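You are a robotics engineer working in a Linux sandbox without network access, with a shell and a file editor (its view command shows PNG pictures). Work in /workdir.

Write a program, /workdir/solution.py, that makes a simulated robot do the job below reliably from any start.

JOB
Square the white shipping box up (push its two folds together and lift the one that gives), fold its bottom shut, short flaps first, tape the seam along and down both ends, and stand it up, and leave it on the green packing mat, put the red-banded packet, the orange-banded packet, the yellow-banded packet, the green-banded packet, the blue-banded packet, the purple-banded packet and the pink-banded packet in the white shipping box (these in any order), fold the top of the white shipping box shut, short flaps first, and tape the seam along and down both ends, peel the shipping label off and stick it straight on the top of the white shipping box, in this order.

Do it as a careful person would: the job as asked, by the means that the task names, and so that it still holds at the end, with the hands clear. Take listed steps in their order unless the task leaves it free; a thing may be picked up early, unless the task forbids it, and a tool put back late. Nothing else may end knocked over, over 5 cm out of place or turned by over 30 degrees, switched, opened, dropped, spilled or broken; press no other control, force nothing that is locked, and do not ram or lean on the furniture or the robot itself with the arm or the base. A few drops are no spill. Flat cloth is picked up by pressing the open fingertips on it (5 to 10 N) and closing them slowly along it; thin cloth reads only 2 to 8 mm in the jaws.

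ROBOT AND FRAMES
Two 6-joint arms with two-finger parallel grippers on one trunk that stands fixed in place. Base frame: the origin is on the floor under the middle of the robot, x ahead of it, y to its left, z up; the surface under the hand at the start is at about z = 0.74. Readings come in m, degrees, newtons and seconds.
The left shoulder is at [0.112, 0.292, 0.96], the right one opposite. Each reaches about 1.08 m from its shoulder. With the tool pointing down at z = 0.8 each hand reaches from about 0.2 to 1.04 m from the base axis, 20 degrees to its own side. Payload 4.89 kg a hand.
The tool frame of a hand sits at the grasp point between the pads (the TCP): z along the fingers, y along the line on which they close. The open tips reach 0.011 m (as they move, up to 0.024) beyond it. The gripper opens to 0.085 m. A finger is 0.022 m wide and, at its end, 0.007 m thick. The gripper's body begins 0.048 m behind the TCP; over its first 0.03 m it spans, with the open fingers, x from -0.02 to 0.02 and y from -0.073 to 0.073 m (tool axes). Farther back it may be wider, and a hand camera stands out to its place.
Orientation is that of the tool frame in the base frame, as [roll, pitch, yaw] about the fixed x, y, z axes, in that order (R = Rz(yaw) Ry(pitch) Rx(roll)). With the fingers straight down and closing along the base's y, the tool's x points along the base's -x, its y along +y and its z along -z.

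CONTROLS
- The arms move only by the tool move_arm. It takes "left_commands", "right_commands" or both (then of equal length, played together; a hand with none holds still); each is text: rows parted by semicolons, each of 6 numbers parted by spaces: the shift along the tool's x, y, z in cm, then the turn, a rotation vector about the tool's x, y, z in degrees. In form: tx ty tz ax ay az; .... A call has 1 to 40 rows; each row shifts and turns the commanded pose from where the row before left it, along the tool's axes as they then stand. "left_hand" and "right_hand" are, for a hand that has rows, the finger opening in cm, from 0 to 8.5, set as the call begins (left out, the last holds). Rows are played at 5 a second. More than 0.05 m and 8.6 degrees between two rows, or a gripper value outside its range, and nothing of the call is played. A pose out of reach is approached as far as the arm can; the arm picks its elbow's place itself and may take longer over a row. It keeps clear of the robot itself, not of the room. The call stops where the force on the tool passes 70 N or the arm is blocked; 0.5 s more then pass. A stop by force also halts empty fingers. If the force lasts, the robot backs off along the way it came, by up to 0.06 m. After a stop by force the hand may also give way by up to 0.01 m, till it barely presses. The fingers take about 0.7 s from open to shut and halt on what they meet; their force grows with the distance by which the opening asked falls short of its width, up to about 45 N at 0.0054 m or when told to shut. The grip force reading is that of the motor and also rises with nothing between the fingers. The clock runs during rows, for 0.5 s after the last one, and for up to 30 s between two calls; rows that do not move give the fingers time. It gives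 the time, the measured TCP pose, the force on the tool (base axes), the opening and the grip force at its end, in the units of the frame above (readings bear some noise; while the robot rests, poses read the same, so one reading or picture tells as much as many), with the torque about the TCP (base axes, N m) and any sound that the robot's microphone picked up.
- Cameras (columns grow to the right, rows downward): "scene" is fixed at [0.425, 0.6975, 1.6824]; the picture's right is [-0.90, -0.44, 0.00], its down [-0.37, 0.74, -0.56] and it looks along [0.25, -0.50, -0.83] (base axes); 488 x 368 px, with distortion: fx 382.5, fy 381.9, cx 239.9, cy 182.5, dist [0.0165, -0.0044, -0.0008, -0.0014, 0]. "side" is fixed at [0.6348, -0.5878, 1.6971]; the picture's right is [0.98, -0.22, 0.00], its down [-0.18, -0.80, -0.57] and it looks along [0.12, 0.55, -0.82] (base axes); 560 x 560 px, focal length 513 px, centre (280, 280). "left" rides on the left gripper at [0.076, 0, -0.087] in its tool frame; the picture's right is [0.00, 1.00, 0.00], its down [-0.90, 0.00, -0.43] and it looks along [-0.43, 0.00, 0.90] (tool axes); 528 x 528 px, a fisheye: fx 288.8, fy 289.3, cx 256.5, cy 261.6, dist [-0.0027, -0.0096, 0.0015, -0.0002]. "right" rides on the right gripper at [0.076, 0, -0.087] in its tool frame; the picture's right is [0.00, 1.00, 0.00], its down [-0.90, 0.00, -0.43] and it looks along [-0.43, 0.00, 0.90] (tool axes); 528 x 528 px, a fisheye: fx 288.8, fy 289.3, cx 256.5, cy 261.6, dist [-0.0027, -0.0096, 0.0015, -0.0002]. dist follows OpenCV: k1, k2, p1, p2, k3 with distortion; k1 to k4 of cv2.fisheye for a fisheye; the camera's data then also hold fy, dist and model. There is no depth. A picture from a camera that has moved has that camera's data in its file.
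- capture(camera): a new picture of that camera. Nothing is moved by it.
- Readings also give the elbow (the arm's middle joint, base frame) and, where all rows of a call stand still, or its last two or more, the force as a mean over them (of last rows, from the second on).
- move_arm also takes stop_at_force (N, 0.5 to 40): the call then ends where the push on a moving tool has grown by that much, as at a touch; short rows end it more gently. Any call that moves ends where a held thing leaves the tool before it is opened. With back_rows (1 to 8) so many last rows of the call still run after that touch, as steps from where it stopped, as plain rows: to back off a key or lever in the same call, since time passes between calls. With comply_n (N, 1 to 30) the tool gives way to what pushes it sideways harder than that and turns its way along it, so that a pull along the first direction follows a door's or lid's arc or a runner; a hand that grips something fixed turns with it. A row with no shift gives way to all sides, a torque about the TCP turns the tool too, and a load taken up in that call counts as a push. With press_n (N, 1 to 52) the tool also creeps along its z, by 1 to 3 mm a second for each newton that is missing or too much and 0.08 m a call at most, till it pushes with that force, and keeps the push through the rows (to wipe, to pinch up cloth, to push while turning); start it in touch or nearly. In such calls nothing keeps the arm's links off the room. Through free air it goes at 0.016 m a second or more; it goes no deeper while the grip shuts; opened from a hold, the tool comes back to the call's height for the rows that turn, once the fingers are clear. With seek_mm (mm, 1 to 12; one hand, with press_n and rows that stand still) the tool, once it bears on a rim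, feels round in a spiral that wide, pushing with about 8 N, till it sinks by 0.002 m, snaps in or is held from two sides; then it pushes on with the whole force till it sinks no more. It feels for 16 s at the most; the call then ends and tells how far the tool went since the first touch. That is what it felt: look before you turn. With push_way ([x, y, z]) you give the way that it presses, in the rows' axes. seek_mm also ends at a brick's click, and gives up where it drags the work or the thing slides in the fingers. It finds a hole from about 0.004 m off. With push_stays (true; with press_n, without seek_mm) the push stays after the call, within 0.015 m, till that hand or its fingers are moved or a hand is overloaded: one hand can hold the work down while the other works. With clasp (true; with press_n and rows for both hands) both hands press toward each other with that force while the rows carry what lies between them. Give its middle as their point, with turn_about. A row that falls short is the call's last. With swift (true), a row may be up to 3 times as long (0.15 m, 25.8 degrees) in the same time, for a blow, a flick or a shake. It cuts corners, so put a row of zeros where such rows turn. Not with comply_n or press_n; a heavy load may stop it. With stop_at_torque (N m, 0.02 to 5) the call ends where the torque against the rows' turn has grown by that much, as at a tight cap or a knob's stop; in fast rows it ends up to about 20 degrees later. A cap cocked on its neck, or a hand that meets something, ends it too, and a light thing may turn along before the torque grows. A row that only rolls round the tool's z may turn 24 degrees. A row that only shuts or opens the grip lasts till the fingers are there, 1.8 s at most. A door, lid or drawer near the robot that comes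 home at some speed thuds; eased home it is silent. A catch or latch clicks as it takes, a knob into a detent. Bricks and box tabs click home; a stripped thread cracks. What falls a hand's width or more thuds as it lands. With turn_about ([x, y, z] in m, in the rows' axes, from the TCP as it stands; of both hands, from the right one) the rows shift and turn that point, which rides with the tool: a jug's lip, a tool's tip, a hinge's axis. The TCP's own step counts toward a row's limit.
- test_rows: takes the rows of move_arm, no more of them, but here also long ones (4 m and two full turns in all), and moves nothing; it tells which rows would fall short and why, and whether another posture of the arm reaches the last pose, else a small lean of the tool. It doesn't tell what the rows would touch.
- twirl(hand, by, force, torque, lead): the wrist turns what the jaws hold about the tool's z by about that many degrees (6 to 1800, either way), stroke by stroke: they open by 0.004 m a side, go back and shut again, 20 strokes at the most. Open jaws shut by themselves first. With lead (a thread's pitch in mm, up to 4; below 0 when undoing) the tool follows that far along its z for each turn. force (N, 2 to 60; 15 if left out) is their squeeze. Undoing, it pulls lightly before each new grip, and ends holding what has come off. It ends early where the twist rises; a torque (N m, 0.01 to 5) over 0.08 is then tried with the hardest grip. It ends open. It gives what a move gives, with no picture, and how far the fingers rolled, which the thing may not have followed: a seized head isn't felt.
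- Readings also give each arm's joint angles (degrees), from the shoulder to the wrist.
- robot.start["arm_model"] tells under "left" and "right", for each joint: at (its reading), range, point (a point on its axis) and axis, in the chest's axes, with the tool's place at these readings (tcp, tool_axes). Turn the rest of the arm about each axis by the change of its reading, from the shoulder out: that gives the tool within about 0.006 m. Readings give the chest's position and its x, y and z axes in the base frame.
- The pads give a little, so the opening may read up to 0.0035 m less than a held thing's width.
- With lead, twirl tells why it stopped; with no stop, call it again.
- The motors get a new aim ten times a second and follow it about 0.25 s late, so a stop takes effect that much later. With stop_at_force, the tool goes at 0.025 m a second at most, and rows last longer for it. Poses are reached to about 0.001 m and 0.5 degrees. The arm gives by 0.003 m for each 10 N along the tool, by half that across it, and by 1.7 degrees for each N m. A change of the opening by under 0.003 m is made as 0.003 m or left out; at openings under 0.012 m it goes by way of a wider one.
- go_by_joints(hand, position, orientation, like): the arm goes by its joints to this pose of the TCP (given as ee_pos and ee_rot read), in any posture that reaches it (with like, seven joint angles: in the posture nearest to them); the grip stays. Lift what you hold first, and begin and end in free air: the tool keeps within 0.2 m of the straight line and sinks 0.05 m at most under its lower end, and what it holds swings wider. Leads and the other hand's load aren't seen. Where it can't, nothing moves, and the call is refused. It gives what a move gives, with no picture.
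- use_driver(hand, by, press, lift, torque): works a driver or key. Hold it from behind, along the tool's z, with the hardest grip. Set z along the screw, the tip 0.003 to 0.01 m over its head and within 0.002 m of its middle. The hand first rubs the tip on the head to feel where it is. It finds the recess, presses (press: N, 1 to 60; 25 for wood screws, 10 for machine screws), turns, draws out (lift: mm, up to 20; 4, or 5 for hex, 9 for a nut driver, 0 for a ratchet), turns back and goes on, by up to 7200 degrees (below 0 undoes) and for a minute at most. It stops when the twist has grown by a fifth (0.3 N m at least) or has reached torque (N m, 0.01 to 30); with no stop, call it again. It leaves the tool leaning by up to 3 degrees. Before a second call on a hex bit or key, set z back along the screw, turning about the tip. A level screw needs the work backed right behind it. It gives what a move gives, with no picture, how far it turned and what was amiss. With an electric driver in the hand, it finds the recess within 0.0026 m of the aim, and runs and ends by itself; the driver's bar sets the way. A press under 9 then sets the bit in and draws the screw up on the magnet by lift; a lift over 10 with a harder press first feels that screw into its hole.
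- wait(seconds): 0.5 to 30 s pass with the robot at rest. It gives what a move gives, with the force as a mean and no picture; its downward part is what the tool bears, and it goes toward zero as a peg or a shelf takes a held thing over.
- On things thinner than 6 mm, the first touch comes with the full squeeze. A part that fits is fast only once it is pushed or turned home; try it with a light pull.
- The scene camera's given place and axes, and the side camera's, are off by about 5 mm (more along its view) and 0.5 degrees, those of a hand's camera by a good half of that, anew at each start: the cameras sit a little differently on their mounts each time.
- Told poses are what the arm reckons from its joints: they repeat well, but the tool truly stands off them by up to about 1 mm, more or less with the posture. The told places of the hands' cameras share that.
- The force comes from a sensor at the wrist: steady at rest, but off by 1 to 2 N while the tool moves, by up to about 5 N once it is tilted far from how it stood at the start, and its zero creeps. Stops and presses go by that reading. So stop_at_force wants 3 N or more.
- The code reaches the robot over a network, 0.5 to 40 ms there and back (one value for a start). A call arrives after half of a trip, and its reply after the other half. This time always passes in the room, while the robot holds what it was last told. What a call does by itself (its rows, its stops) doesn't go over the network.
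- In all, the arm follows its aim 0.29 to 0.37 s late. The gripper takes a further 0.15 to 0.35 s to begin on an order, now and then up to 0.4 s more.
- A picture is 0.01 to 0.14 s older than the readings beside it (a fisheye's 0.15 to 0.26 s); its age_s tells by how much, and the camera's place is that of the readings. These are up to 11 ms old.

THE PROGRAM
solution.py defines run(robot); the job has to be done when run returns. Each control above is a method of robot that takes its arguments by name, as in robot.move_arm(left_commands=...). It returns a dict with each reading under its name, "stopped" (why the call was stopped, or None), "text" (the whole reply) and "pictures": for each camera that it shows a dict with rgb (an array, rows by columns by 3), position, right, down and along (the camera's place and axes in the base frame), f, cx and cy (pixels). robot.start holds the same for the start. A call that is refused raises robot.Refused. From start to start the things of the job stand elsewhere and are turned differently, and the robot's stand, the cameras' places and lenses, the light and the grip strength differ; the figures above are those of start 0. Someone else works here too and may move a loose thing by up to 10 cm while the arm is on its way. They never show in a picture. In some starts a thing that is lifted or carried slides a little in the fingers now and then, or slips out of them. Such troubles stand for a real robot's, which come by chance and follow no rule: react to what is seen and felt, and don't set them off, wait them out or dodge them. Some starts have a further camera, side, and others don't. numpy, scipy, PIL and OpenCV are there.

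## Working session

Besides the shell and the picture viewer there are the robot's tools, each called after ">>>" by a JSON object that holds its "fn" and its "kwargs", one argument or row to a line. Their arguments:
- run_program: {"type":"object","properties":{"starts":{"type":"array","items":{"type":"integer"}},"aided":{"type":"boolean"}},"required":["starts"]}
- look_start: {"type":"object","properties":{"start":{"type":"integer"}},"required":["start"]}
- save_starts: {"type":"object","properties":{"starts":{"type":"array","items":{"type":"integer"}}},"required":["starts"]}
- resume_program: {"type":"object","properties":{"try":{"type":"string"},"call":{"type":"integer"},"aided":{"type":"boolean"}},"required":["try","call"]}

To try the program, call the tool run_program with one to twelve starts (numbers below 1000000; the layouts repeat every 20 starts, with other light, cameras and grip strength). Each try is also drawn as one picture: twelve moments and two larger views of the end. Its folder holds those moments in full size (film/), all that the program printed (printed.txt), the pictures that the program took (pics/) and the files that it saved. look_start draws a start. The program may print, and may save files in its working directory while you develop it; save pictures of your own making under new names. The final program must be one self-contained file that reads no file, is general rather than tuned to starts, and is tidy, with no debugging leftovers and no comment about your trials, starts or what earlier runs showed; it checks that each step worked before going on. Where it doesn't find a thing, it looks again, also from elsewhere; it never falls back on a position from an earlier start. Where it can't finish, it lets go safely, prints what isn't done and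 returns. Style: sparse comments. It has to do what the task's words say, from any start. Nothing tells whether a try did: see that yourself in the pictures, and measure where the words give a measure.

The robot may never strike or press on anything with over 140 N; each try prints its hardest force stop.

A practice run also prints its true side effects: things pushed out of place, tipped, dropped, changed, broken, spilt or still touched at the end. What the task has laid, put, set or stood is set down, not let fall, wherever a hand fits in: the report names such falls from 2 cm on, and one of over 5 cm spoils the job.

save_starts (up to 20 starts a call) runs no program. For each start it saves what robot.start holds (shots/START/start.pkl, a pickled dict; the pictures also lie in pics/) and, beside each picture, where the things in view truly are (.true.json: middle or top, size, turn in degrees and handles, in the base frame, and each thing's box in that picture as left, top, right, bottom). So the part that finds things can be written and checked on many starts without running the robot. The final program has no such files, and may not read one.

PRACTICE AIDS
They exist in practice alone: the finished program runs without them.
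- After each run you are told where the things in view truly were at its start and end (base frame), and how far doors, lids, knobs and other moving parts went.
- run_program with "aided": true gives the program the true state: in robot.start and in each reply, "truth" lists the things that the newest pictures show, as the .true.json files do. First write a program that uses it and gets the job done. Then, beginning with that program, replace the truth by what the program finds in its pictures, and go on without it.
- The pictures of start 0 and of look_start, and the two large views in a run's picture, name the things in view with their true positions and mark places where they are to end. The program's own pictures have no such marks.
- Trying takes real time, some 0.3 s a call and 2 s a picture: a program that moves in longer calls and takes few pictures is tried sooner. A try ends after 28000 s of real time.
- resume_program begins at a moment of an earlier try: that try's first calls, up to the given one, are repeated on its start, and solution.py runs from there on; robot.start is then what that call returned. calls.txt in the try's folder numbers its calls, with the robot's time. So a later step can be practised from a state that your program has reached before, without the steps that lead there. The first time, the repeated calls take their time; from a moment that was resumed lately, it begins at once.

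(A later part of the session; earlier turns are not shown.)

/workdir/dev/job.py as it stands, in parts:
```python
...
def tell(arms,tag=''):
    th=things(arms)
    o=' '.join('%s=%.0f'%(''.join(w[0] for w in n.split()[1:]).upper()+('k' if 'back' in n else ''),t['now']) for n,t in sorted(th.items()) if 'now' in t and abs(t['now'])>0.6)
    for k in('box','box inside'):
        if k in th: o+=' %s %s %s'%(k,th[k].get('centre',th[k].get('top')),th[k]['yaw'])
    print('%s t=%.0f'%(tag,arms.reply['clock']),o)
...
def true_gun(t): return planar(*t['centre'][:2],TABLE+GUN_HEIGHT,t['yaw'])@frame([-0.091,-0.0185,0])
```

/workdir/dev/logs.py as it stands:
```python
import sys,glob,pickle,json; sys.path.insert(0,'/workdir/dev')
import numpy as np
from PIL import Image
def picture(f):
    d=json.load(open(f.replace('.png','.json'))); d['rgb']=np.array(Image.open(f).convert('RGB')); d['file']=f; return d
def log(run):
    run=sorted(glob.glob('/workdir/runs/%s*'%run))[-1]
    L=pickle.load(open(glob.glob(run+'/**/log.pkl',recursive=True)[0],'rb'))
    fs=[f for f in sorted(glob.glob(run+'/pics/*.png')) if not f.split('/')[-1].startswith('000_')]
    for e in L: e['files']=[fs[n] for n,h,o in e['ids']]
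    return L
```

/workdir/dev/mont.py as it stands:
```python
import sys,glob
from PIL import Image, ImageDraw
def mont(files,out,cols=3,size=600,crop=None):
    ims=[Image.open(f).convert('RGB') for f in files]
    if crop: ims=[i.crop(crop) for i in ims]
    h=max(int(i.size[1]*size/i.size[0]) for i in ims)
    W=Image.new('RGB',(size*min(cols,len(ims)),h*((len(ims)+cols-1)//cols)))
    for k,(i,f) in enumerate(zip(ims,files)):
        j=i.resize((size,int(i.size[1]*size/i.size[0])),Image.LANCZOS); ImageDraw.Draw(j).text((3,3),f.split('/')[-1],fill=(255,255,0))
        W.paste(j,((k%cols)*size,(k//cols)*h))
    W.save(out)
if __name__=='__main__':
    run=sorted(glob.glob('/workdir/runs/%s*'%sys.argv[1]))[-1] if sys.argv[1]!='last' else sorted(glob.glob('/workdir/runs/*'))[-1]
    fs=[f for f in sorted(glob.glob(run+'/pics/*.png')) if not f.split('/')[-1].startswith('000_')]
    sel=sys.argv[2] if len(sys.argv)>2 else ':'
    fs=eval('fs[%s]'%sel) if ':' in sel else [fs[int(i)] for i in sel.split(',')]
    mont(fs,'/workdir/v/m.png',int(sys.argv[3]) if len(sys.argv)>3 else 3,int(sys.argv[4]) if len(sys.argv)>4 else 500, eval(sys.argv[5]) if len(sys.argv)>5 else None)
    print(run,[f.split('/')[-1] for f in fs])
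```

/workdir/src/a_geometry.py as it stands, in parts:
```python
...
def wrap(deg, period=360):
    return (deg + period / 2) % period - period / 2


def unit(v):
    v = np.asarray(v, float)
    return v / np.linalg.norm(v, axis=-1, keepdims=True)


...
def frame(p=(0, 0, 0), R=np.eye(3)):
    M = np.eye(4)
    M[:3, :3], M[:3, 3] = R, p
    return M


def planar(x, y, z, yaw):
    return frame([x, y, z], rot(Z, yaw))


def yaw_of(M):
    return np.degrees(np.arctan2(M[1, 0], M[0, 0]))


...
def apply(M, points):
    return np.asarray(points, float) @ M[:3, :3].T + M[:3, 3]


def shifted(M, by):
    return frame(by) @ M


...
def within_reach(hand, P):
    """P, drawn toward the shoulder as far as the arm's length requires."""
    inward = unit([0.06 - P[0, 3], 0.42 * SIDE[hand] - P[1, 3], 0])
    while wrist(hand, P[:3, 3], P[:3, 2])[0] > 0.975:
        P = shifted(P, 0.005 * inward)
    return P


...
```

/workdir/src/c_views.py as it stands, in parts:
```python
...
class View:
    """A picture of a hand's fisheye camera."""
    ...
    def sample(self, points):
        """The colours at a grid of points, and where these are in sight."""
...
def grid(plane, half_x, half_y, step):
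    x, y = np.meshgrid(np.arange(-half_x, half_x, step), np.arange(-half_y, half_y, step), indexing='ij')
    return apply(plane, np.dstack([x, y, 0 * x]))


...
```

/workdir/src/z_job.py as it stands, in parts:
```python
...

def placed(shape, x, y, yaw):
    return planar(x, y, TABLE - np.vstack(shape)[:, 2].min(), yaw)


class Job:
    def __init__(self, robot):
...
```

View /workdir/v/m.png

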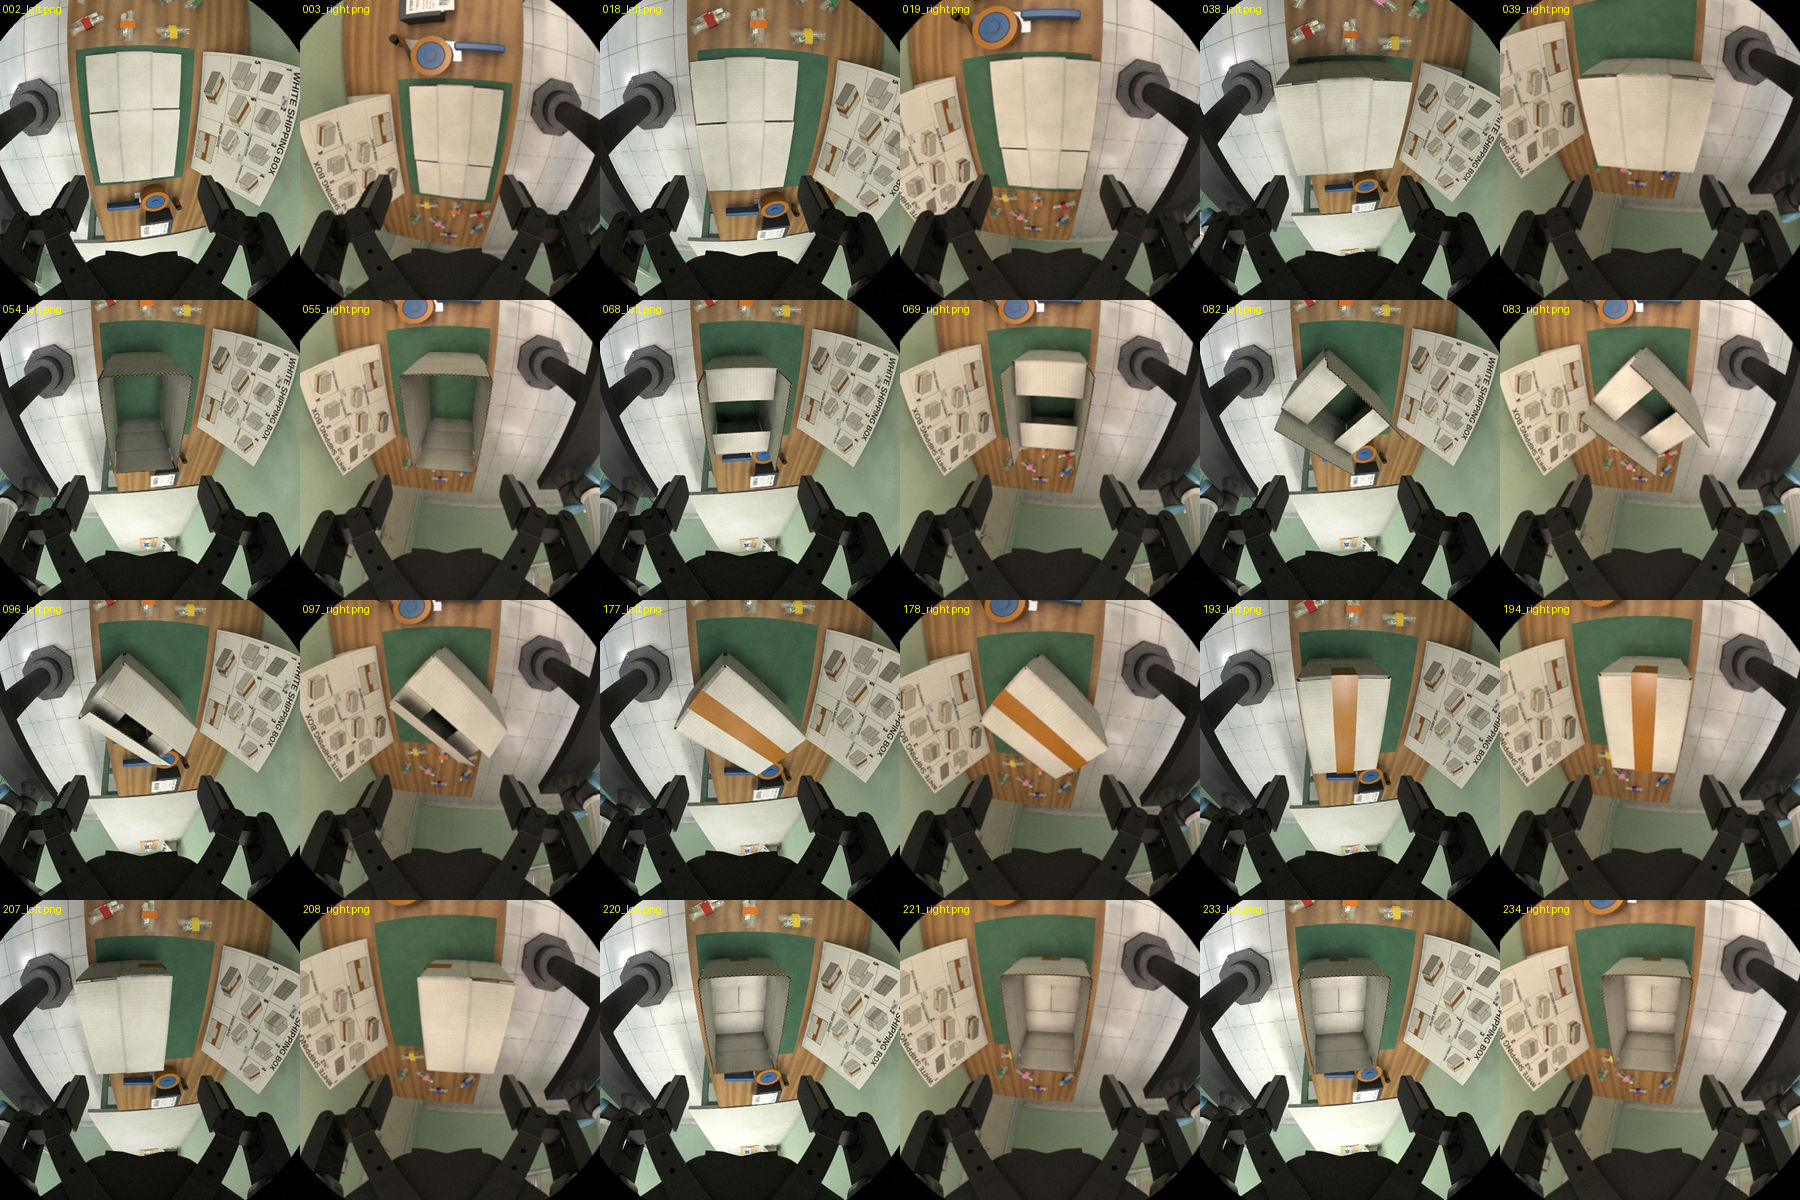

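```bash
cd /workdir && python3 - <<'E'
import sys; sys.path.insert(0,'dev')
from logs import *
from mont import mont
L=log('038')
mont([f for i in (1,3,5,7,9,11,15,18,20,24,44) for f in L[i]['files']]+[f for i in (13,14,26,27,31,34,49) for f in L[i]['files']]+L[17]['files']+L[50]['files'][:1],'v/m.png',6,300)
E
```

```text
(no output)
```

View /workdir/v/m.png

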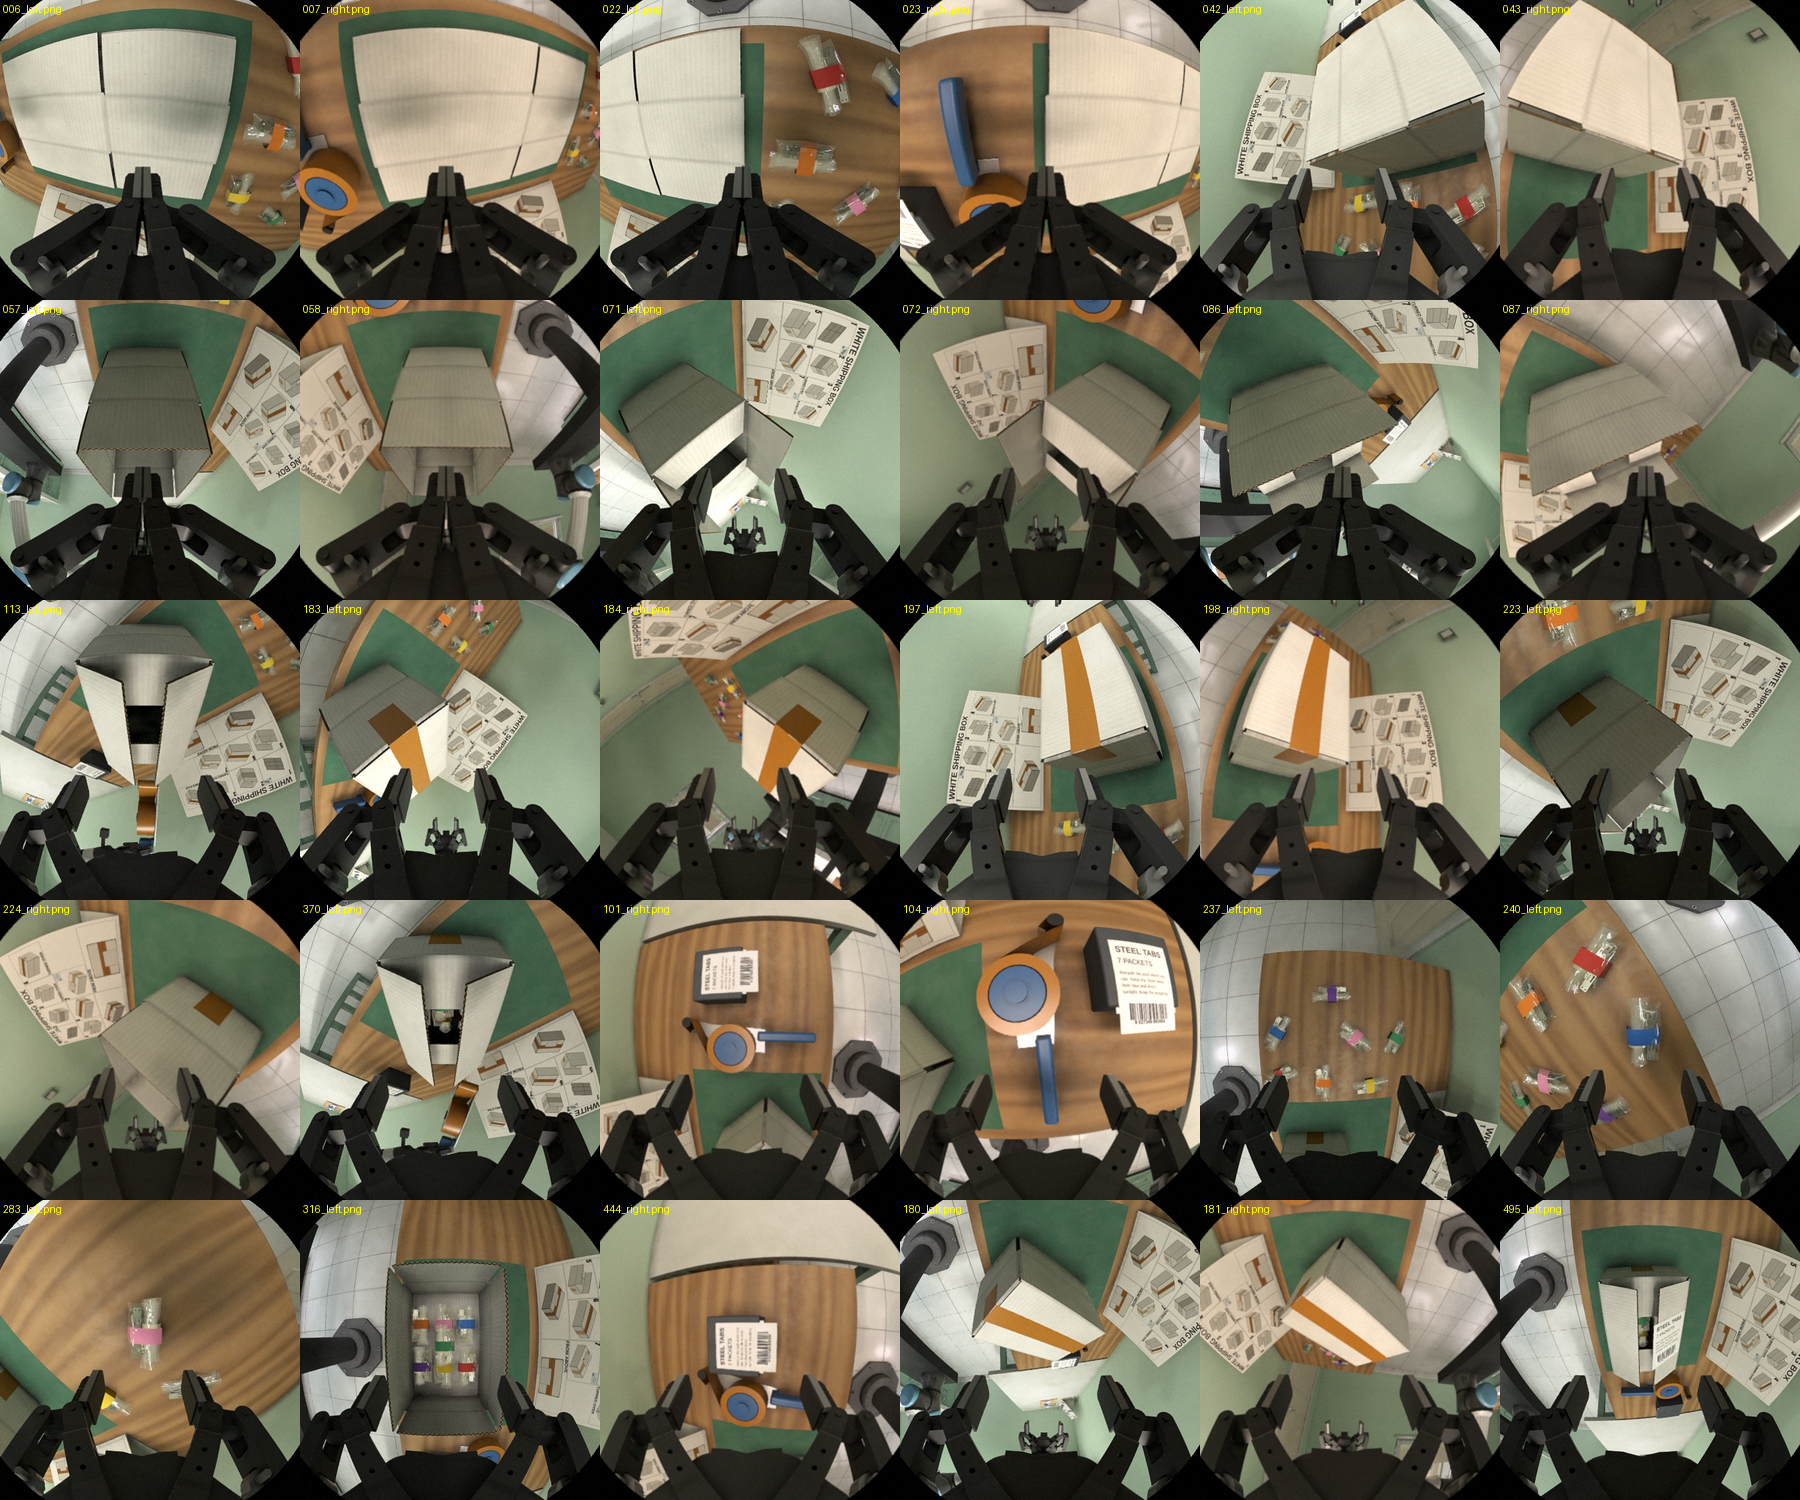

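```bash
cd /workdir && cat > /tmp/c.py <<'E'
import sys; sys.path.insert(0,'/workdir/dev')
from logs import *
from job import *
for run in ('038','043'):
  L=log(run)
  for i in (0,4,6,7,9,12,16,23,26,34):
    e=L[i]
    for f,(n,h,o) in zip(e['files'],e['ids']):
        v=View(picture(f),np.ones(3),o); mat=e['mat']
        def col(P):
            c,s=v.sample(P); c=c[s]; return c
        c=col(grid(mat,0.17,0.23,0.005)); g=c[(c[:,1]>1.25*c[:,0])]; w=c[(c.min(1)>0.75*c.max(1))&(c.max(1)>40)]
        wd=col(grid(shifted(mat,[0,SIDE[h]*0.3,0]),0.15,0.05,0.005))
        m=lambda a: np.median(a,0).astype(int) if len(a)>20 else None
        k=w[w.sum(1)<np.percentile(w.sum(1),15)] if len(w)>20 else w
        b=w[w.sum(1)>np.percentile(w.sum(1),85)] if len(w)>20 else w
        print(run,i,h[0],'mat',m(g),'dark',m(k),'lit',m(b),'wood',m(wd))
E
python3 /tmp/c.py
```

```text
038 0 l mat [ 70 100  75] dark [192 190 170] lit [225 221 202] wood [146 116  78]
038 0 r mat [68 91 66] dark [178 166 144] lit [220 202 176] wood [132 112  82]
038 4 l mat [58 85 63] dark [185 182 164] lit [216 212 193] wood [129 101  72]
038 4 r mat [70 94 68] dark [123 119  97] lit [220 202 177] wood None
038 6 l mat [61 88 66] dark [60 65 54] lit [121 121 106] wood [150 120  84]
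038 6 r mat [69 92 67] dark [70 72 57] lit [150 142 117] wood [152 118  84]
038 7 l mat [63 92 69] dark [73 75 59] lit [91 91 75] wood None
038 7 r mat [70 93 67] dark [124 118  96] lit [146 137 114] wood [140 104  68]
038 9 l mat [ 73 106  79] dark [82 87 69] lit [251 246 225] wood None
038 9 r mat [63 85 61] dark [107 103  83] lit [215 197 174] wood [96 89 57]
038 12 l mat [64 93 69] dark [87 90 72] lit [201 196 176] wood [145 116  81]
038 12 r mat [68 91 66] dark [72 71 59] lit [218 202 177] wood [141 108  76]
038 16 l mat [61 89 67] dark [84 87 70] lit [220 217 199] wood [139 112  78]
038 16 r mat [68 92 66] dark [120 115  96] lit [225 207 182] wood [139 104  71]
038 23 l mat [ 71 102  77] dark [82 82 66] lit [207 200 182] wood [155 123  87]
038 23 r mat [74 99 72] dark [104  97  80] lit [203 183 160] wood [155 115  78]
038 26 l mat [60 87 65] dark None lit None wood [139 112  80]
038 34 l mat [60 87 65] dark [60 59 49] lit [151 146 126] wood [124  94  60]
043 0 l mat [65 95 77] dark [164 166 157] lit [213 210 201] wood [136 108  81]
043 0 r mat [53 78 61] dark [153 153 141] lit [183 183 169] wood [106 100  80]
043 4 l mat [56 80 65] dark [92 91 78] lit [211 209 200] wood [125 100  75]
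043 4 r mat [61 92 71] dark [109 116 100] lit [195 194 180] wood None
043 6 l mat [57 85 68] dark [57 62 54] lit [114 115 107] wood [142 113  86]
043 6 r mat [52 76 60] dark [57 62 54] lit [117 123 108] wood [103 104  82]
043 7 l mat [57 84 67] dark [80 82 71] lit [99 99 87] wood [115  93  72]
043 7 r mat [53 79 61] dark [ 96 102  89] lit [113 118 103] wood None
043 9 l mat [54 80 63] dark [77 79 68] lit [194 191 184] wood [123  98  75]
043 9 r mat [61 90 70] dark [100 107  92] lit [204 203 189] wood None
043 12 l mat [60 89 71] dark [85 90 76] lit [195 191 182] wood [138 111  84]
043 12 r mat [56 84 65] dark [57 60 53] lit [183 185 171] wood [101 101  78]
043 16 l mat [44 66 56] dark [57 60 49] lit [89 89 73] wood [116  82  43]
043 16 r mat [54 81 63] dark [71 72 59] lit [100 101  83] wood None
043 23 l mat [58 86 68] dark [77 81 71] lit [207 205 197] wood [132 105  80]
043 23 r mat [62 93 72] dark [95 98 86] lit [200 200 186] wood [129 107  76]
043 26 l mat [61 89 71] dark [84 84 72] lit [218 216 210] wood [134 104  69]
043 34 l mat [48 72 57] dark None lit None wood [130 105  81]
```

```bash
cd /workdir
cat > src/c_views.py <<'E'
# ---------------------------------------------------------------- pictures

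CAMERA = frame([0.076, 0, -0.087], rot(Y, -25.5) @ rot(Z, 90))


def looking(hand, eye, target, up):
    """Tool pose whose camera looks from eye at target, or from as near to eye as the arm reaches."""
    eye = np.array(eye, float)
    for _ in range(4):
        z = unit(target - eye)
        x = unit(np.cross(z, up))
        pose = frame(eye, np.c_[x, np.cross(z, x), z]) @ inv(CAMERA)
        eye += (within_reach(hand, pose) - pose)[:3, 3]
    return within_reach(hand, pose)


def above(value, limit, width):
    """A soft test, from -1 to 1."""
    return np.clip((value - limit) / width, -1, 1)


class View:
    """A picture of a hand's fisheye camera, straightened, with the box's white as (1, 1, 1)."""
    FOCAL, HALF = 260, 350

    def __init__(self, picture, white, opening):
        self.eye = np.array(picture['position'])
        self.axes = Rotation.from_matrix(np.c_[picture['right'], picture['down'], picture['along']]).as_matrix()
        v, u = np.mgrid[-self.HALF:self.HALF, -self.HALF:self.HALF] / self.FOCAL
        self.rays = np.dstack([u, v, np.ones_like(u)]) @ self.axes.T
        off = np.hypot(u, v) + 1e-9
        angle = np.arctan(off)
        bend = angle * np.polyval([*picture['dist'][::-1], 1], angle ** 2) / off
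        u, v = u * bend, v * bend
        column, row = np.float32([u * picture['f'] + picture['cx'], v * picture['fy'] + picture['cy']])
        fingers = (v > 0.56) | (v > 0.11) & (abs(u) > 0.19 - 3 * (0.085 - opening))
        edge = len(picture['rgb']) - 2
        self.seen = ~fingers & (angle < 0.93) & (np.minimum(column, row) > 1) & (np.maximum(column, row) < edge)
        rgb = cv2.GaussianBlur(np.float32(picture['rgb'] / white), (0, 0), 0.7)
        self.rgb = cv2.remap(rgb, column, row, cv2.INTER_LINEAR)
        self.hue, self.saturation, self.value = cv2.split(cv2.cvtColor(self.rgb, cv2.COLOR_RGB2HSV))

    def pixels(self, points):
        q = (points - self.eye) @ self.axes
        return q[..., :2] / np.maximum(q[..., 2:], 0.01) * self.FOCAL + self.HALF

    def on(self, plane, where=slice(None)):
        """Where the pixels' rays meet a plane, in its own x and y."""
        eye, rays = apply(inv(plane), self.eye), self.rays[where] @ plane[:3, :3]
        return eye[:2] + rays[..., :2] * eye[2] / np.maximum(-rays[..., 2:], 1e-3)

    def tint(self, hue, spread, saturation):
        """Above zero where the picture has that colour."""
        near = above(spread, abs(wrap(self.hue - hue)), 4)
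        return np.minimum.reduce([near, above(self.saturation, saturation, 0.07), above(self.value, 0.1, 0.03)])

    def cover(self, shape, pose):
        mask = np.zeros(self.seen.shape, np.uint8)
        for part in shape:
            hull = cv2.convexHull(np.int32(self.pixels(apply(pose, part)) * 16))
            cv2.fillConvexPoly(mask, hull, 1, cv2.LINE_8, 4)
        return mask

    def blobs(self, mask, plane):
        """The outlines of a mask's patches on a plane, the largest first."""
        contours = cv2.findContours(np.uint8(mask & self.seen), cv2.RETR_EXTERNAL, cv2.CHAIN_APPROX_NONE)[0]
        outlines = [np.float32(self.on(plane, (c[:, 0, 1], c[:, 0, 0]))) for c in contours if len(c) > 12]
        return sorted(outlines, key=cv2.contourArea, reverse=True)


class Evidence:
    """Views with a map each: 1 where the thing shows, -1 where something else does, 0 where one can't tell."""

    def __init__(self, views, judge):
        self.maps = [(view, np.float32(judge(view) * view.seen)) for view in views]

    def score(self, shape, pose):
        return sum(cv2.sumElems(cv2.copyTo(votes, view.cover(shape, pose)))[0] for view, votes in self.maps)

    def contrast(self, shape, pose):
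        """From -1 to 1: how well the outline of the shape follows that of the thing."""
        agreeing = voting = 0
        for view, votes in self.maps:
            mask, brush = view.cover(shape, pose), np.ones((13, 13), np.uint8)
            band = (cv2.dilate(mask, brush) - cv2.erode(mask, brush)) * (2.0 * mask - 1)
            agreeing += np.sum(band * votes)
            voting += np.sum(abs(band * votes))
        return agreeing / (voting + 50)

    def fit(self, shape, guess, span=0.0, turns=(0,), stride=0.008, swing=4.0):
        """The best pose on the table: first over a grid of that span, then in ever finer steps."""
        def pose(p):
            return shifted(guess @ planar(0, 0, 0, p[2]), [p[0], p[1], 0])

        def score(p):
            return self.score(shape, pose(p))

        offsets = np.linspace(-span, span, 2 * int(span / 0.03) + 1)
        best = max((np.array([x, y, turn]) for x in offsets for y in offsets for turn in turns), key=score)
        top = score(best)
        steps = np.array([step for step in np.ndindex(3, 3, 3) if step != (1, 1, 1)]) - 1
        steps = steps * [stride, stride, swing] / 1.0
        while steps[:, 0].max() > 0.0004:
            before = top
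            for step in steps:
                while (tried := score(best + step)) > top:
                    best, top = best + step, tried
            if top == before:
                steps /= 2
        return pose(best)


# ---------------------------------------------------------------- shapes, as lists of convex parts

def block(xs, ys, zs):
    return np.array([[x, y, z] for x in xs for y in ys for z in zs])


def standing(depth, short, long):
    """The box with its upper flaps at these angles; depth is from the middle of its walls to the table."""
    parts = [block((-HALF_W, HALF_W), (-HALF_L, HALF_L), (-depth, HALF_H))]
    for turn, out, half, angle in ((0, HALF_W, 0.13, long), (90, HALF_L, 0.085, short)):
        flap = apply(frame([out, 0, HALF_H], rot(Y, -angle)), block((-0.003, 0), (-half, half), (0, FLAP)))
        parts += [flap @ rot(Z, turn), flap @ rot(Z, turn + 180)]
    return parts


def lying(far):
    return [block((-OPEN_END, far), (-HALF_L, HALF_L), (-HALF_W, HALF_W))]


def placed(shape, x, y, yaw):
    return planar(x, y, TABLE - np.vstack(shape)[:, 2].min(), yaw)


MAT = [block((-0.1725, 0.1725), (-0.235, 0.235), [0])]
FLAT = [block((-OPEN_END, OPEN_END), (-FLAT_HALF, FLAT_HALF), (0, 0.006))]
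BAND = [block((-0.012, 0.012), (-0.0215, 0.0215), (0.004, 0.019))]
LABEL = [block((-0.06, 0.06), (-0.046, 0.046), [0])]
LABEL_HEIGHT = TABLE + 0.075


E
python3 - <<'E'
p='/workdir/src/z_job.py'; s=open(p).read()
s=s.replace("""def placed(shape, x, y, yaw):
    return planar(x, y, TABLE - np.vstack(shape)[:, 2].min(), yaw)


""","")
open(p,'w').write(s)
E
cat > /tmp/c.py <<'E'
import sys,time; sys.path.insert(0,'/workdir/dev')
from logs import *
from job import *
def boxjudge(mat):
    def j(v):
        pale=above(0.19,v.saturation,0.07)*(v.value>0.17)
        x,y=np.moveaxis(v.on(mat),-1,0)
        return np.where((abs(x)<0.175)&(abs(y)<0.6),pale,np.minimum(pale,0))
    return j
for run in sys.argv[1:]:
  L=log(run); W={}
  e=L[0]
  for f,(n,h,o) in zip(e['files'],e['ids']):
      v=View(picture(f),np.ones(3),o); c=v.rgb[np.all(abs(v.on(planar(.76,0,TABLE,0)))<[.1,.15],-1)&v.seen]; W[h]=np.median(c[c.sum(1)>np.percentile(c.sum(1),70)],0)
  print(W)
  for i,e in enumerate(L):
    if e['kind'] not in('survey','box','confirm') or e['pose'] is None: continue
    t=time.time()
    V=[View(picture(f),W[h],o) for f,(n,h,o) in zip(e['files'],e['ids'])]
    E=Evidence(V,boxjudge(e['mat'])); g=shifted(e['pose']@planar(0,0,0,3),[0.012,-0.01,0])
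    p=E.fit(e['shape'],g)
    o=''
    if e['kind']=='box' and e['cands'][1][0] is not e['cands'][0][0] and len(e['cands'])>1 if 'cands' in e and len(e['cands'])>1 else 0:
        s2,g2=e['cands'][1]; p2=E.fit(s2,g2); o='alt %.2f %d'%(E.contrast(s2,p2),E.score(e['shape'],p)-E.score(s2,p2))
    print(i,e['kind'],((p-e['pose'])[:2,3]*1000).round(1),'%.1f'%(yaw_of(p)-yaw_of(e['pose'])),'c %.2f %.2f'%(E.contrast(e['shape'],p),E.contrast(e['shape'],e['pose'])),o,'%.1fs'%(time.time()-t))
E
python3 /tmp/c.py 038
```

```text
{'left': array([224.4055, 220.7332, 200.5594], dtype=float32), 'right': array([218.2952, 199.894 , 174.271 ], dtype=float32)}
0 survey [-2.5  1. ] 0.5 c 0.80 0.75  0.3s
1 confirm [-3.5 -3. ] -0.0 c 0.64 0.31  0.3s
2 box [ 1.5 -0.5] 1.5 c 0.79 0.75  0.2s
3 confirm [19. -1.] -0.0 c 0.63 0.31  0.2s
4 box [-3.  -0.5] -0.0 c 0.83 0.77 alt 0.46 16178 0.3s
5 confirm [-23.  -3.] -1.5 c 0.74 0.69  0.2s
6 box [-1.  0.] -0.2 c 0.66 0.65 alt 0.38 8243 0.5s
7 confirm [-2.5  0.5] 0.5 c 0.79 0.68  0.3s
8 box [-0.5 -1. ] -0.0 c 0.76 0.74 alt 0.61 4632 0.4s
9 confirm [0.  1.5] 1.3 c 0.82 0.72  0.3s
10 box [ 1.5 -4. ] 0.0 c 0.77 0.75  0.3s
11 confirm [-0.5 -1. ] -0.8 c 0.71 0.68  0.3s
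12 box [ 2. -2.] -0.2 c 0.84 0.82 alt 0.50 7327 0.3s
15 confirm [-3.  -1.5] -0.8 c 0.85 0.64  0.1s
16 box [-2.5  2. ] -0.0 c 0.75 0.73  0.3s
18 confirm [-1.  1.] 0.7 c 0.81 0.78  0.3s
19 box [ 0.5 -2. ] 1.5 c 0.75 0.67  0.2s
20 confirm [-1. -2.] 0.7 c 0.74 0.70  0.3s
21 box [-2.5 -1. ] 0.7 c 0.71 0.67 alt 0.59 471 0.4s
22 confirm [-3. -2.] 0.5 c 0.77 0.64  0.2s
23 box [ 0.5 -1. ] 1.0 c 0.61 0.59 alt 0.46 1290 0.4s
24 confirm [-2.  1.] 0.5 c 0.79 0.67  0.3s
25 box [ 1.5 -1.5] 1.0 c 0.60 0.57  0.3s
35 box [ 1.5 -0.5] 1.3 c 0.61 0.57  0.2s
36 confirm [-2.5  1. ] 1.0 c 0.74 0.62  0.3s
37 box [ 1.  -0.5] -0.0 c 0.70 0.68 alt 0.54 5710 0.4s
38 confirm [-1.  1.] 0.7 c 0.75 0.66  0.3s
39 box [ 2.5 -3.5] -0.2 c 0.83 0.81  0.2s
40 confirm [-0.5  1. ] -0.5 c 0.75 0.72  0.3s
41 box [ 2. -3.] -0.5 c 0.87 0.84 alt 0.54 7547 0.4s
44 confirm [-1.5 -2. ] -0.8 c 0.83 0.67  0.1s
45 box [ 2.  -2.5] 0.2 c 0.84 0.81  0.3s
47 confirm [-1.5  0. ] 1.0 c 0.69 0.61  0.3s
48 box [-1.5 -1. ] 1.5 c 0.69 0.64  0.3s
```

```bash
cd /workdir && cat > dev/show.py <<'E'
import cv2,numpy as np
def overlay(E,shape,poses,size=450):
    out=[]
    for v,m in E.maps:
        im=np.dstack([(m*100+128)]*3).astype(np.uint8)
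        for p,c in zip(poses,[(0,0,255),(0,255,0)]):
            cs=cv2.findContours(v.cover(shape,p),cv2.RETR_EXTERNAL,cv2.CHAIN_APPROX_NONE)[0]; cv2.drawContours(im,cs,-1,c,1)
        out.append(cv2.resize(im,(size,size),interpolation=cv2.INTER_AREA))
    return out
def sheet(ims,cols,name='/workdir/v/m.png'):
    ims=ims+[0*ims[0]]*(-len(ims)%cols)
    cv2.imwrite(name,np.vstack([np.hstack(ims[i:i+cols]) for i in range(0,len(ims),cols)]))
E
python3 - <<'E'
s=open('/tmp/c.py').read()
s=s.replace("    o=''\n","    o=''\n    if i in (0,3,5,6,10,25): ims+=overlay(E,e['shape'],[e['pose']])\n").replace("for run in","from show import *\nims=[]\nfor run in")+"sheet(ims,4)\n"
open('/tmp/c2.py','w').write(s)
E
python3 /tmp/c2.py 038 >/dev/null
```

```text
(no output)
```

View /workdir/v/m.png

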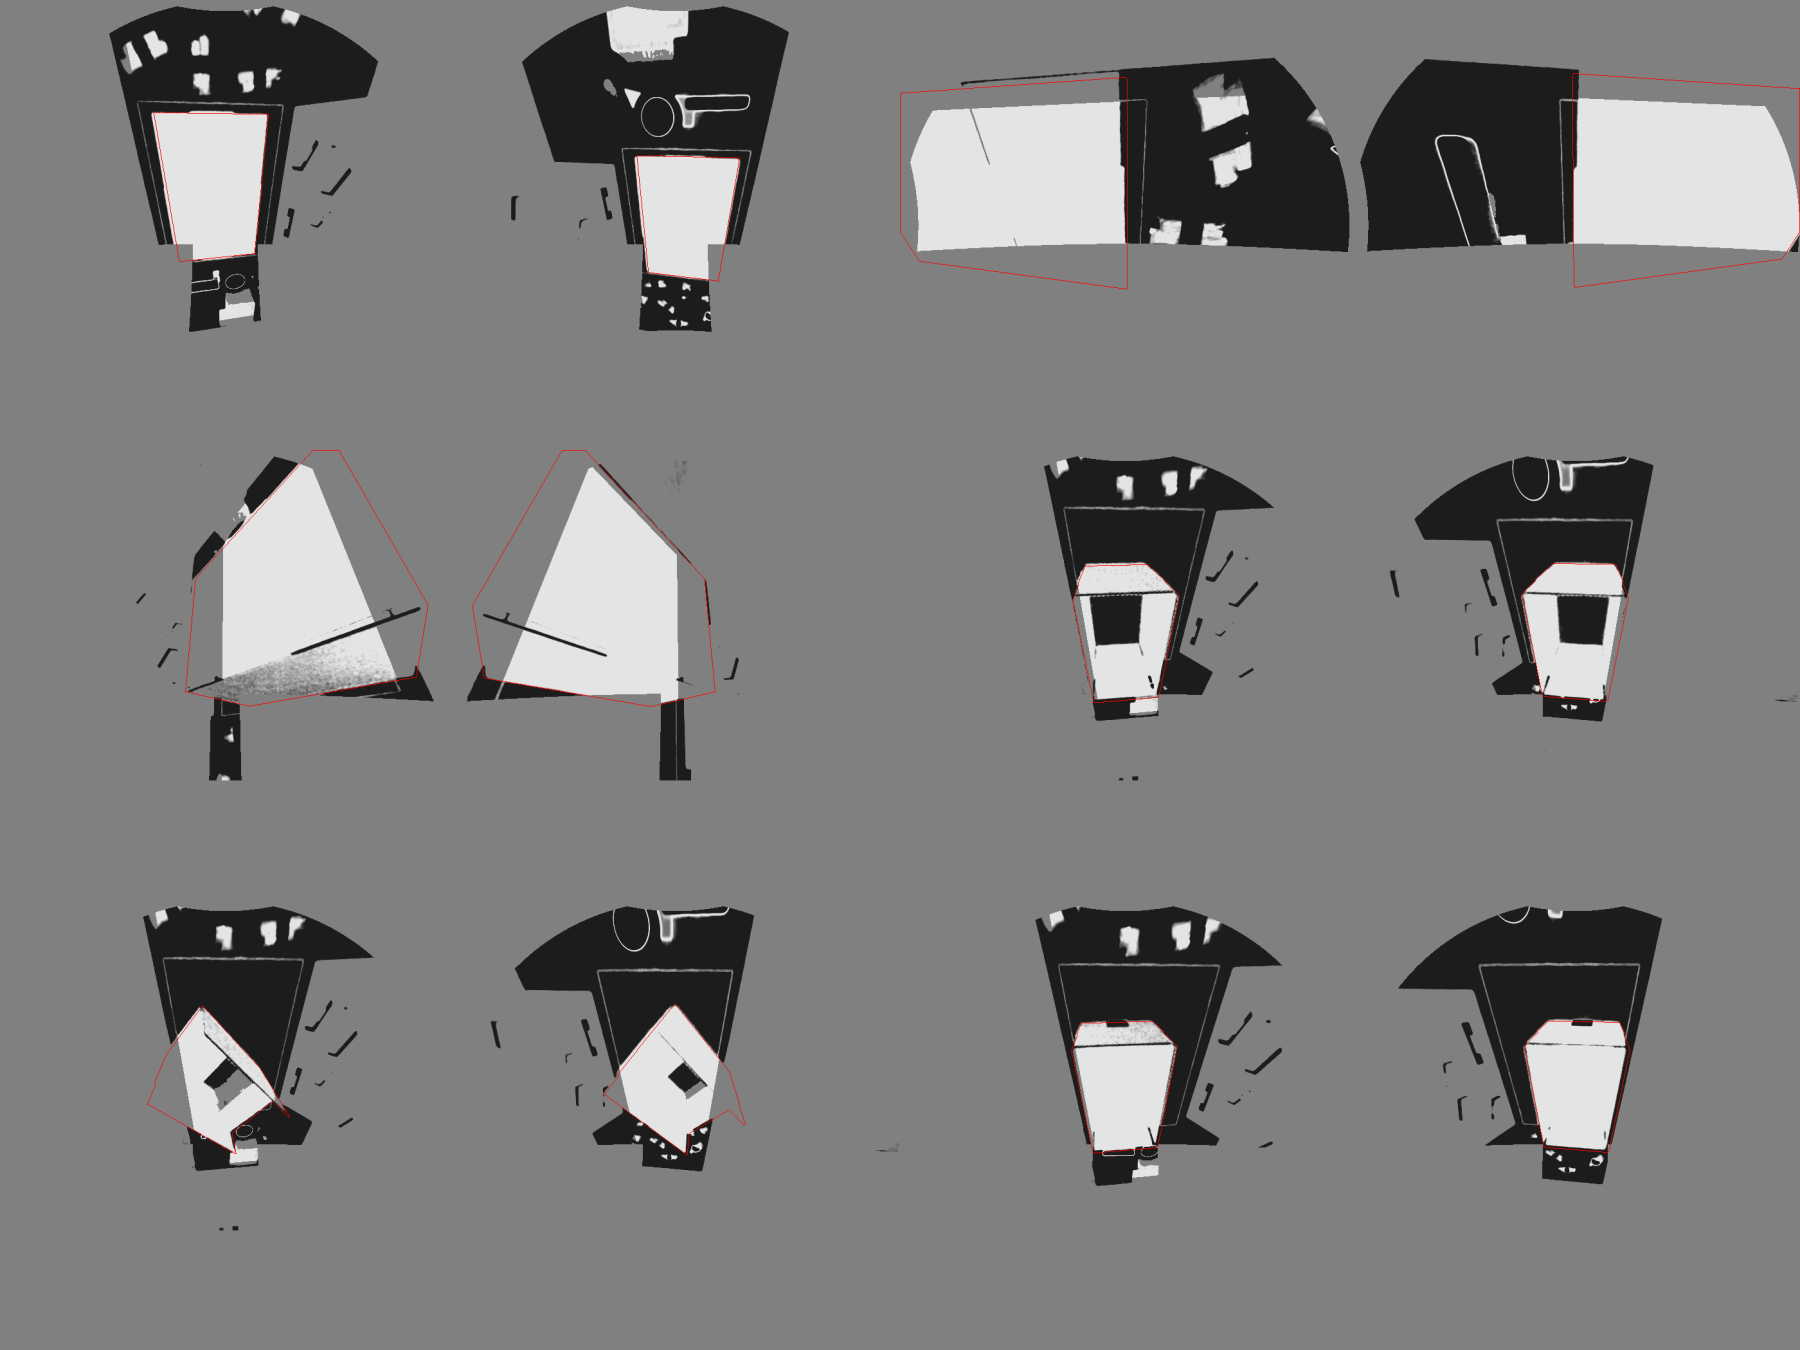

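```bash
cd /workdir && cat > /tmp/g.py <<'E'
import sys,time; sys.path.insert(0,'/workdir/dev')
from logs import *
from job import *
def white(pic):
    c=pic['rgb'][194:334,194:334].reshape(-1,3); c=c[c.max(1)<252]; b=c.sum(1); return np.median(c[b>np.percentile(b,70)],0)
for run in ('038','043'):
  L=log(run); W={h:white(picture(f)) for f,(n,h,o) in zip(L[0]['files'],L[0]['ids'])}; print(W)
  for e in L:
    V=[View(picture(f),W[h],o) for f,(n,h,o) in zip(e['files'],e['ids'])] if e['kind'] in('gun','gun2','packet','into') else None
    if e['kind'] in('gun','gun2') and 'blue tape gun' in e['truth']:
        G=true_gun(e['truth']['blue tape gun']); v=V[0]
        for z in (0.025,):
            B=v.blobs(v.tint(212,25,0.25)>0,G@frame([0,0,z]))
            c,r=cv2.minEnclosingCircle(B[0]); H=v.blobs(v.tint(212,25,0.25)>0,G@frame([0,0,0.016]))[1]
            print(e['kind'],apply(inv(G),v.eye).round(3),np.round(c,4),round(np.sqrt(cv2.contourArea(B[0])/np.pi),4),H.min(0),H.max(0))
        px=v.pixels(apply(G,[0.125,0.05,0.025])).astype(int); print('  hsv',v.hue[px[1],px[0]],v.saturation[px[1],px[0]],v.value[px[1],px[0]])
    if e['kind']=='packet':
        t=e['truth'][e['name']]; P=planar(*t['centre'][:2],TABLE+0.02,t['yaw']); v=V[0]
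        m=np.all(abs(v.on(P))<[0.008,0.015],-1); q=lambda a:np.percentile(a[m],[5,50,95]).round(2)
        m2=np.all(abs(v.on(P)-[0,0.05])<[0.05,0.015],-1)
        print(e['name'][:6],q(wrap(v.hue-160)+160),q(v.saturation),q(v.value),'wood',np.percentile(v.hue[m2],[5,50,95]).round(),np.percentile(v.saturation[m2],[50,98]).round(2))
E
python3 /tmp/g.py
```

```text
{'left': array([224., 221., 200.]), 'right': array([218., 199., 174.])}
gun [ 0.045 -0.021  0.371] [0.1291 0.0281] 0.0349 [-0.0595 -0.0097] [0.0674 0.0115]
  hsv 219.15033 0.41988564 0.76852083
gun2 [ 0.08  -0.003  0.226] [0.1274 0.0296] 0.0359 [-0.0604 -0.0081] [0.0685 0.013 ]
  hsv 217.96765 0.40878573 0.87251955
blue-b [216.57 217.36 220.71] [0.4  0.7  0.71] [0.59 0.64 0.71] wood [27. 30. 31.] [0.41 0.48]
red-ba [2.3  3.55 7.88] [0.47 0.71 0.74] [0.47 0.52 0.58] wood [26. 29. 31.] [0.38 0.44]
orange [23.4  25.78 26.42] [0.56 0.78 0.79] [0.72 0.75 0.8 ] wood [27. 30. 32.] [0.42 0.45]
purple [265.13 266.44 269.62] [0.27 0.54 0.56] [0.39 0.43 0.51] wood [27. 29. 30.] [0.38 0.43]
pink-b [330.71 331.78 333.94] [0.35 0.36 0.38] [0.78 0.91 1.  ] wood [29. 31. 33.] [0.43 0.47]
yellow [50.05 50.89 52.  ] [0.71 0.73 0.75] [0.76 0.89 0.98] wood [29. 31. 34.] [0.44 0.47]
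green- [141.5  143.08 144.44] [0.49 0.51 0.52] [0.46 0.48 0.5 ] wood [29. 31. 34.] [0.45 0.48]
gun [ 0.044 -0.011  0.372] [0.1292 0.0275] 0.0349 [-0.0593 -0.0092] [0.0688 0.0124]
  hsv 217.99649 0.4268029 0.8726897
gun2 [0.08  0.001 0.227] [0.1276 0.0289] 0.0359 [-0.0601 -0.0077] [0.0684 0.0134]
  hsv 218.75174 0.42769974 0.8398947
{'left': array([211., 208., 199.]), 'right': array([178., 178., 164.])}
gun [ 0.069 -0.038  0.371] [0.1295 0.0272] 0.0345 [-0.0561 -0.0117] [0.0715 0.0103]
  hsv 219.55223 0.40426895 0.8869037
gun2 [ 0.067 -0.002  0.233] [0.1271 0.0295] 0.0351 [-0.0481 -0.0078] [0.0696 0.0129]
  hsv 218.79915 0.4500569 0.9141288
blue-b [ 93.93  98.29 105.63] [0.02 0.02 0.02] [1.06 1.07 1.08] wood [ 84.  98. 112.] [0.02 0.03]Traceback (most recent call last):
  File "/tmp/g.py", line 21, in <module>
    print(e['name'][:6],q(wrap(v.hue-160)+160),q(v.saturation),q(v.value),'wood',np.percentile(v.hue[m2],[5,50,95]).round(),np.percentile(v.saturation[m2],[50,98]).round(2))
                                                                                 ~~~~~~~~~~~~~^^^^^^^^^^^^^^^^^^^^^
    return _quantile_unchecked(
        a, q, axis, out, overwrite_input, method, keepdims, weights)
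    return _ureduce(a,
                    func=_quantile_ureduce_func,
    ...<5 lines>...
                    overwrite_input=overwrite_input,
                    method=method)
    r = func(a, **kwargs)
    result = _quantile(arr,
                       quantiles=q,
    ...<2 lines>...
                       out=out,
                       weights=wgt)
    slices_having_nans = np.isnan(arr[-1, ...])
                                  ~~~^^^^^^^^^
IndexError: index -1 is out of bounds for axis 0 with size 0
```

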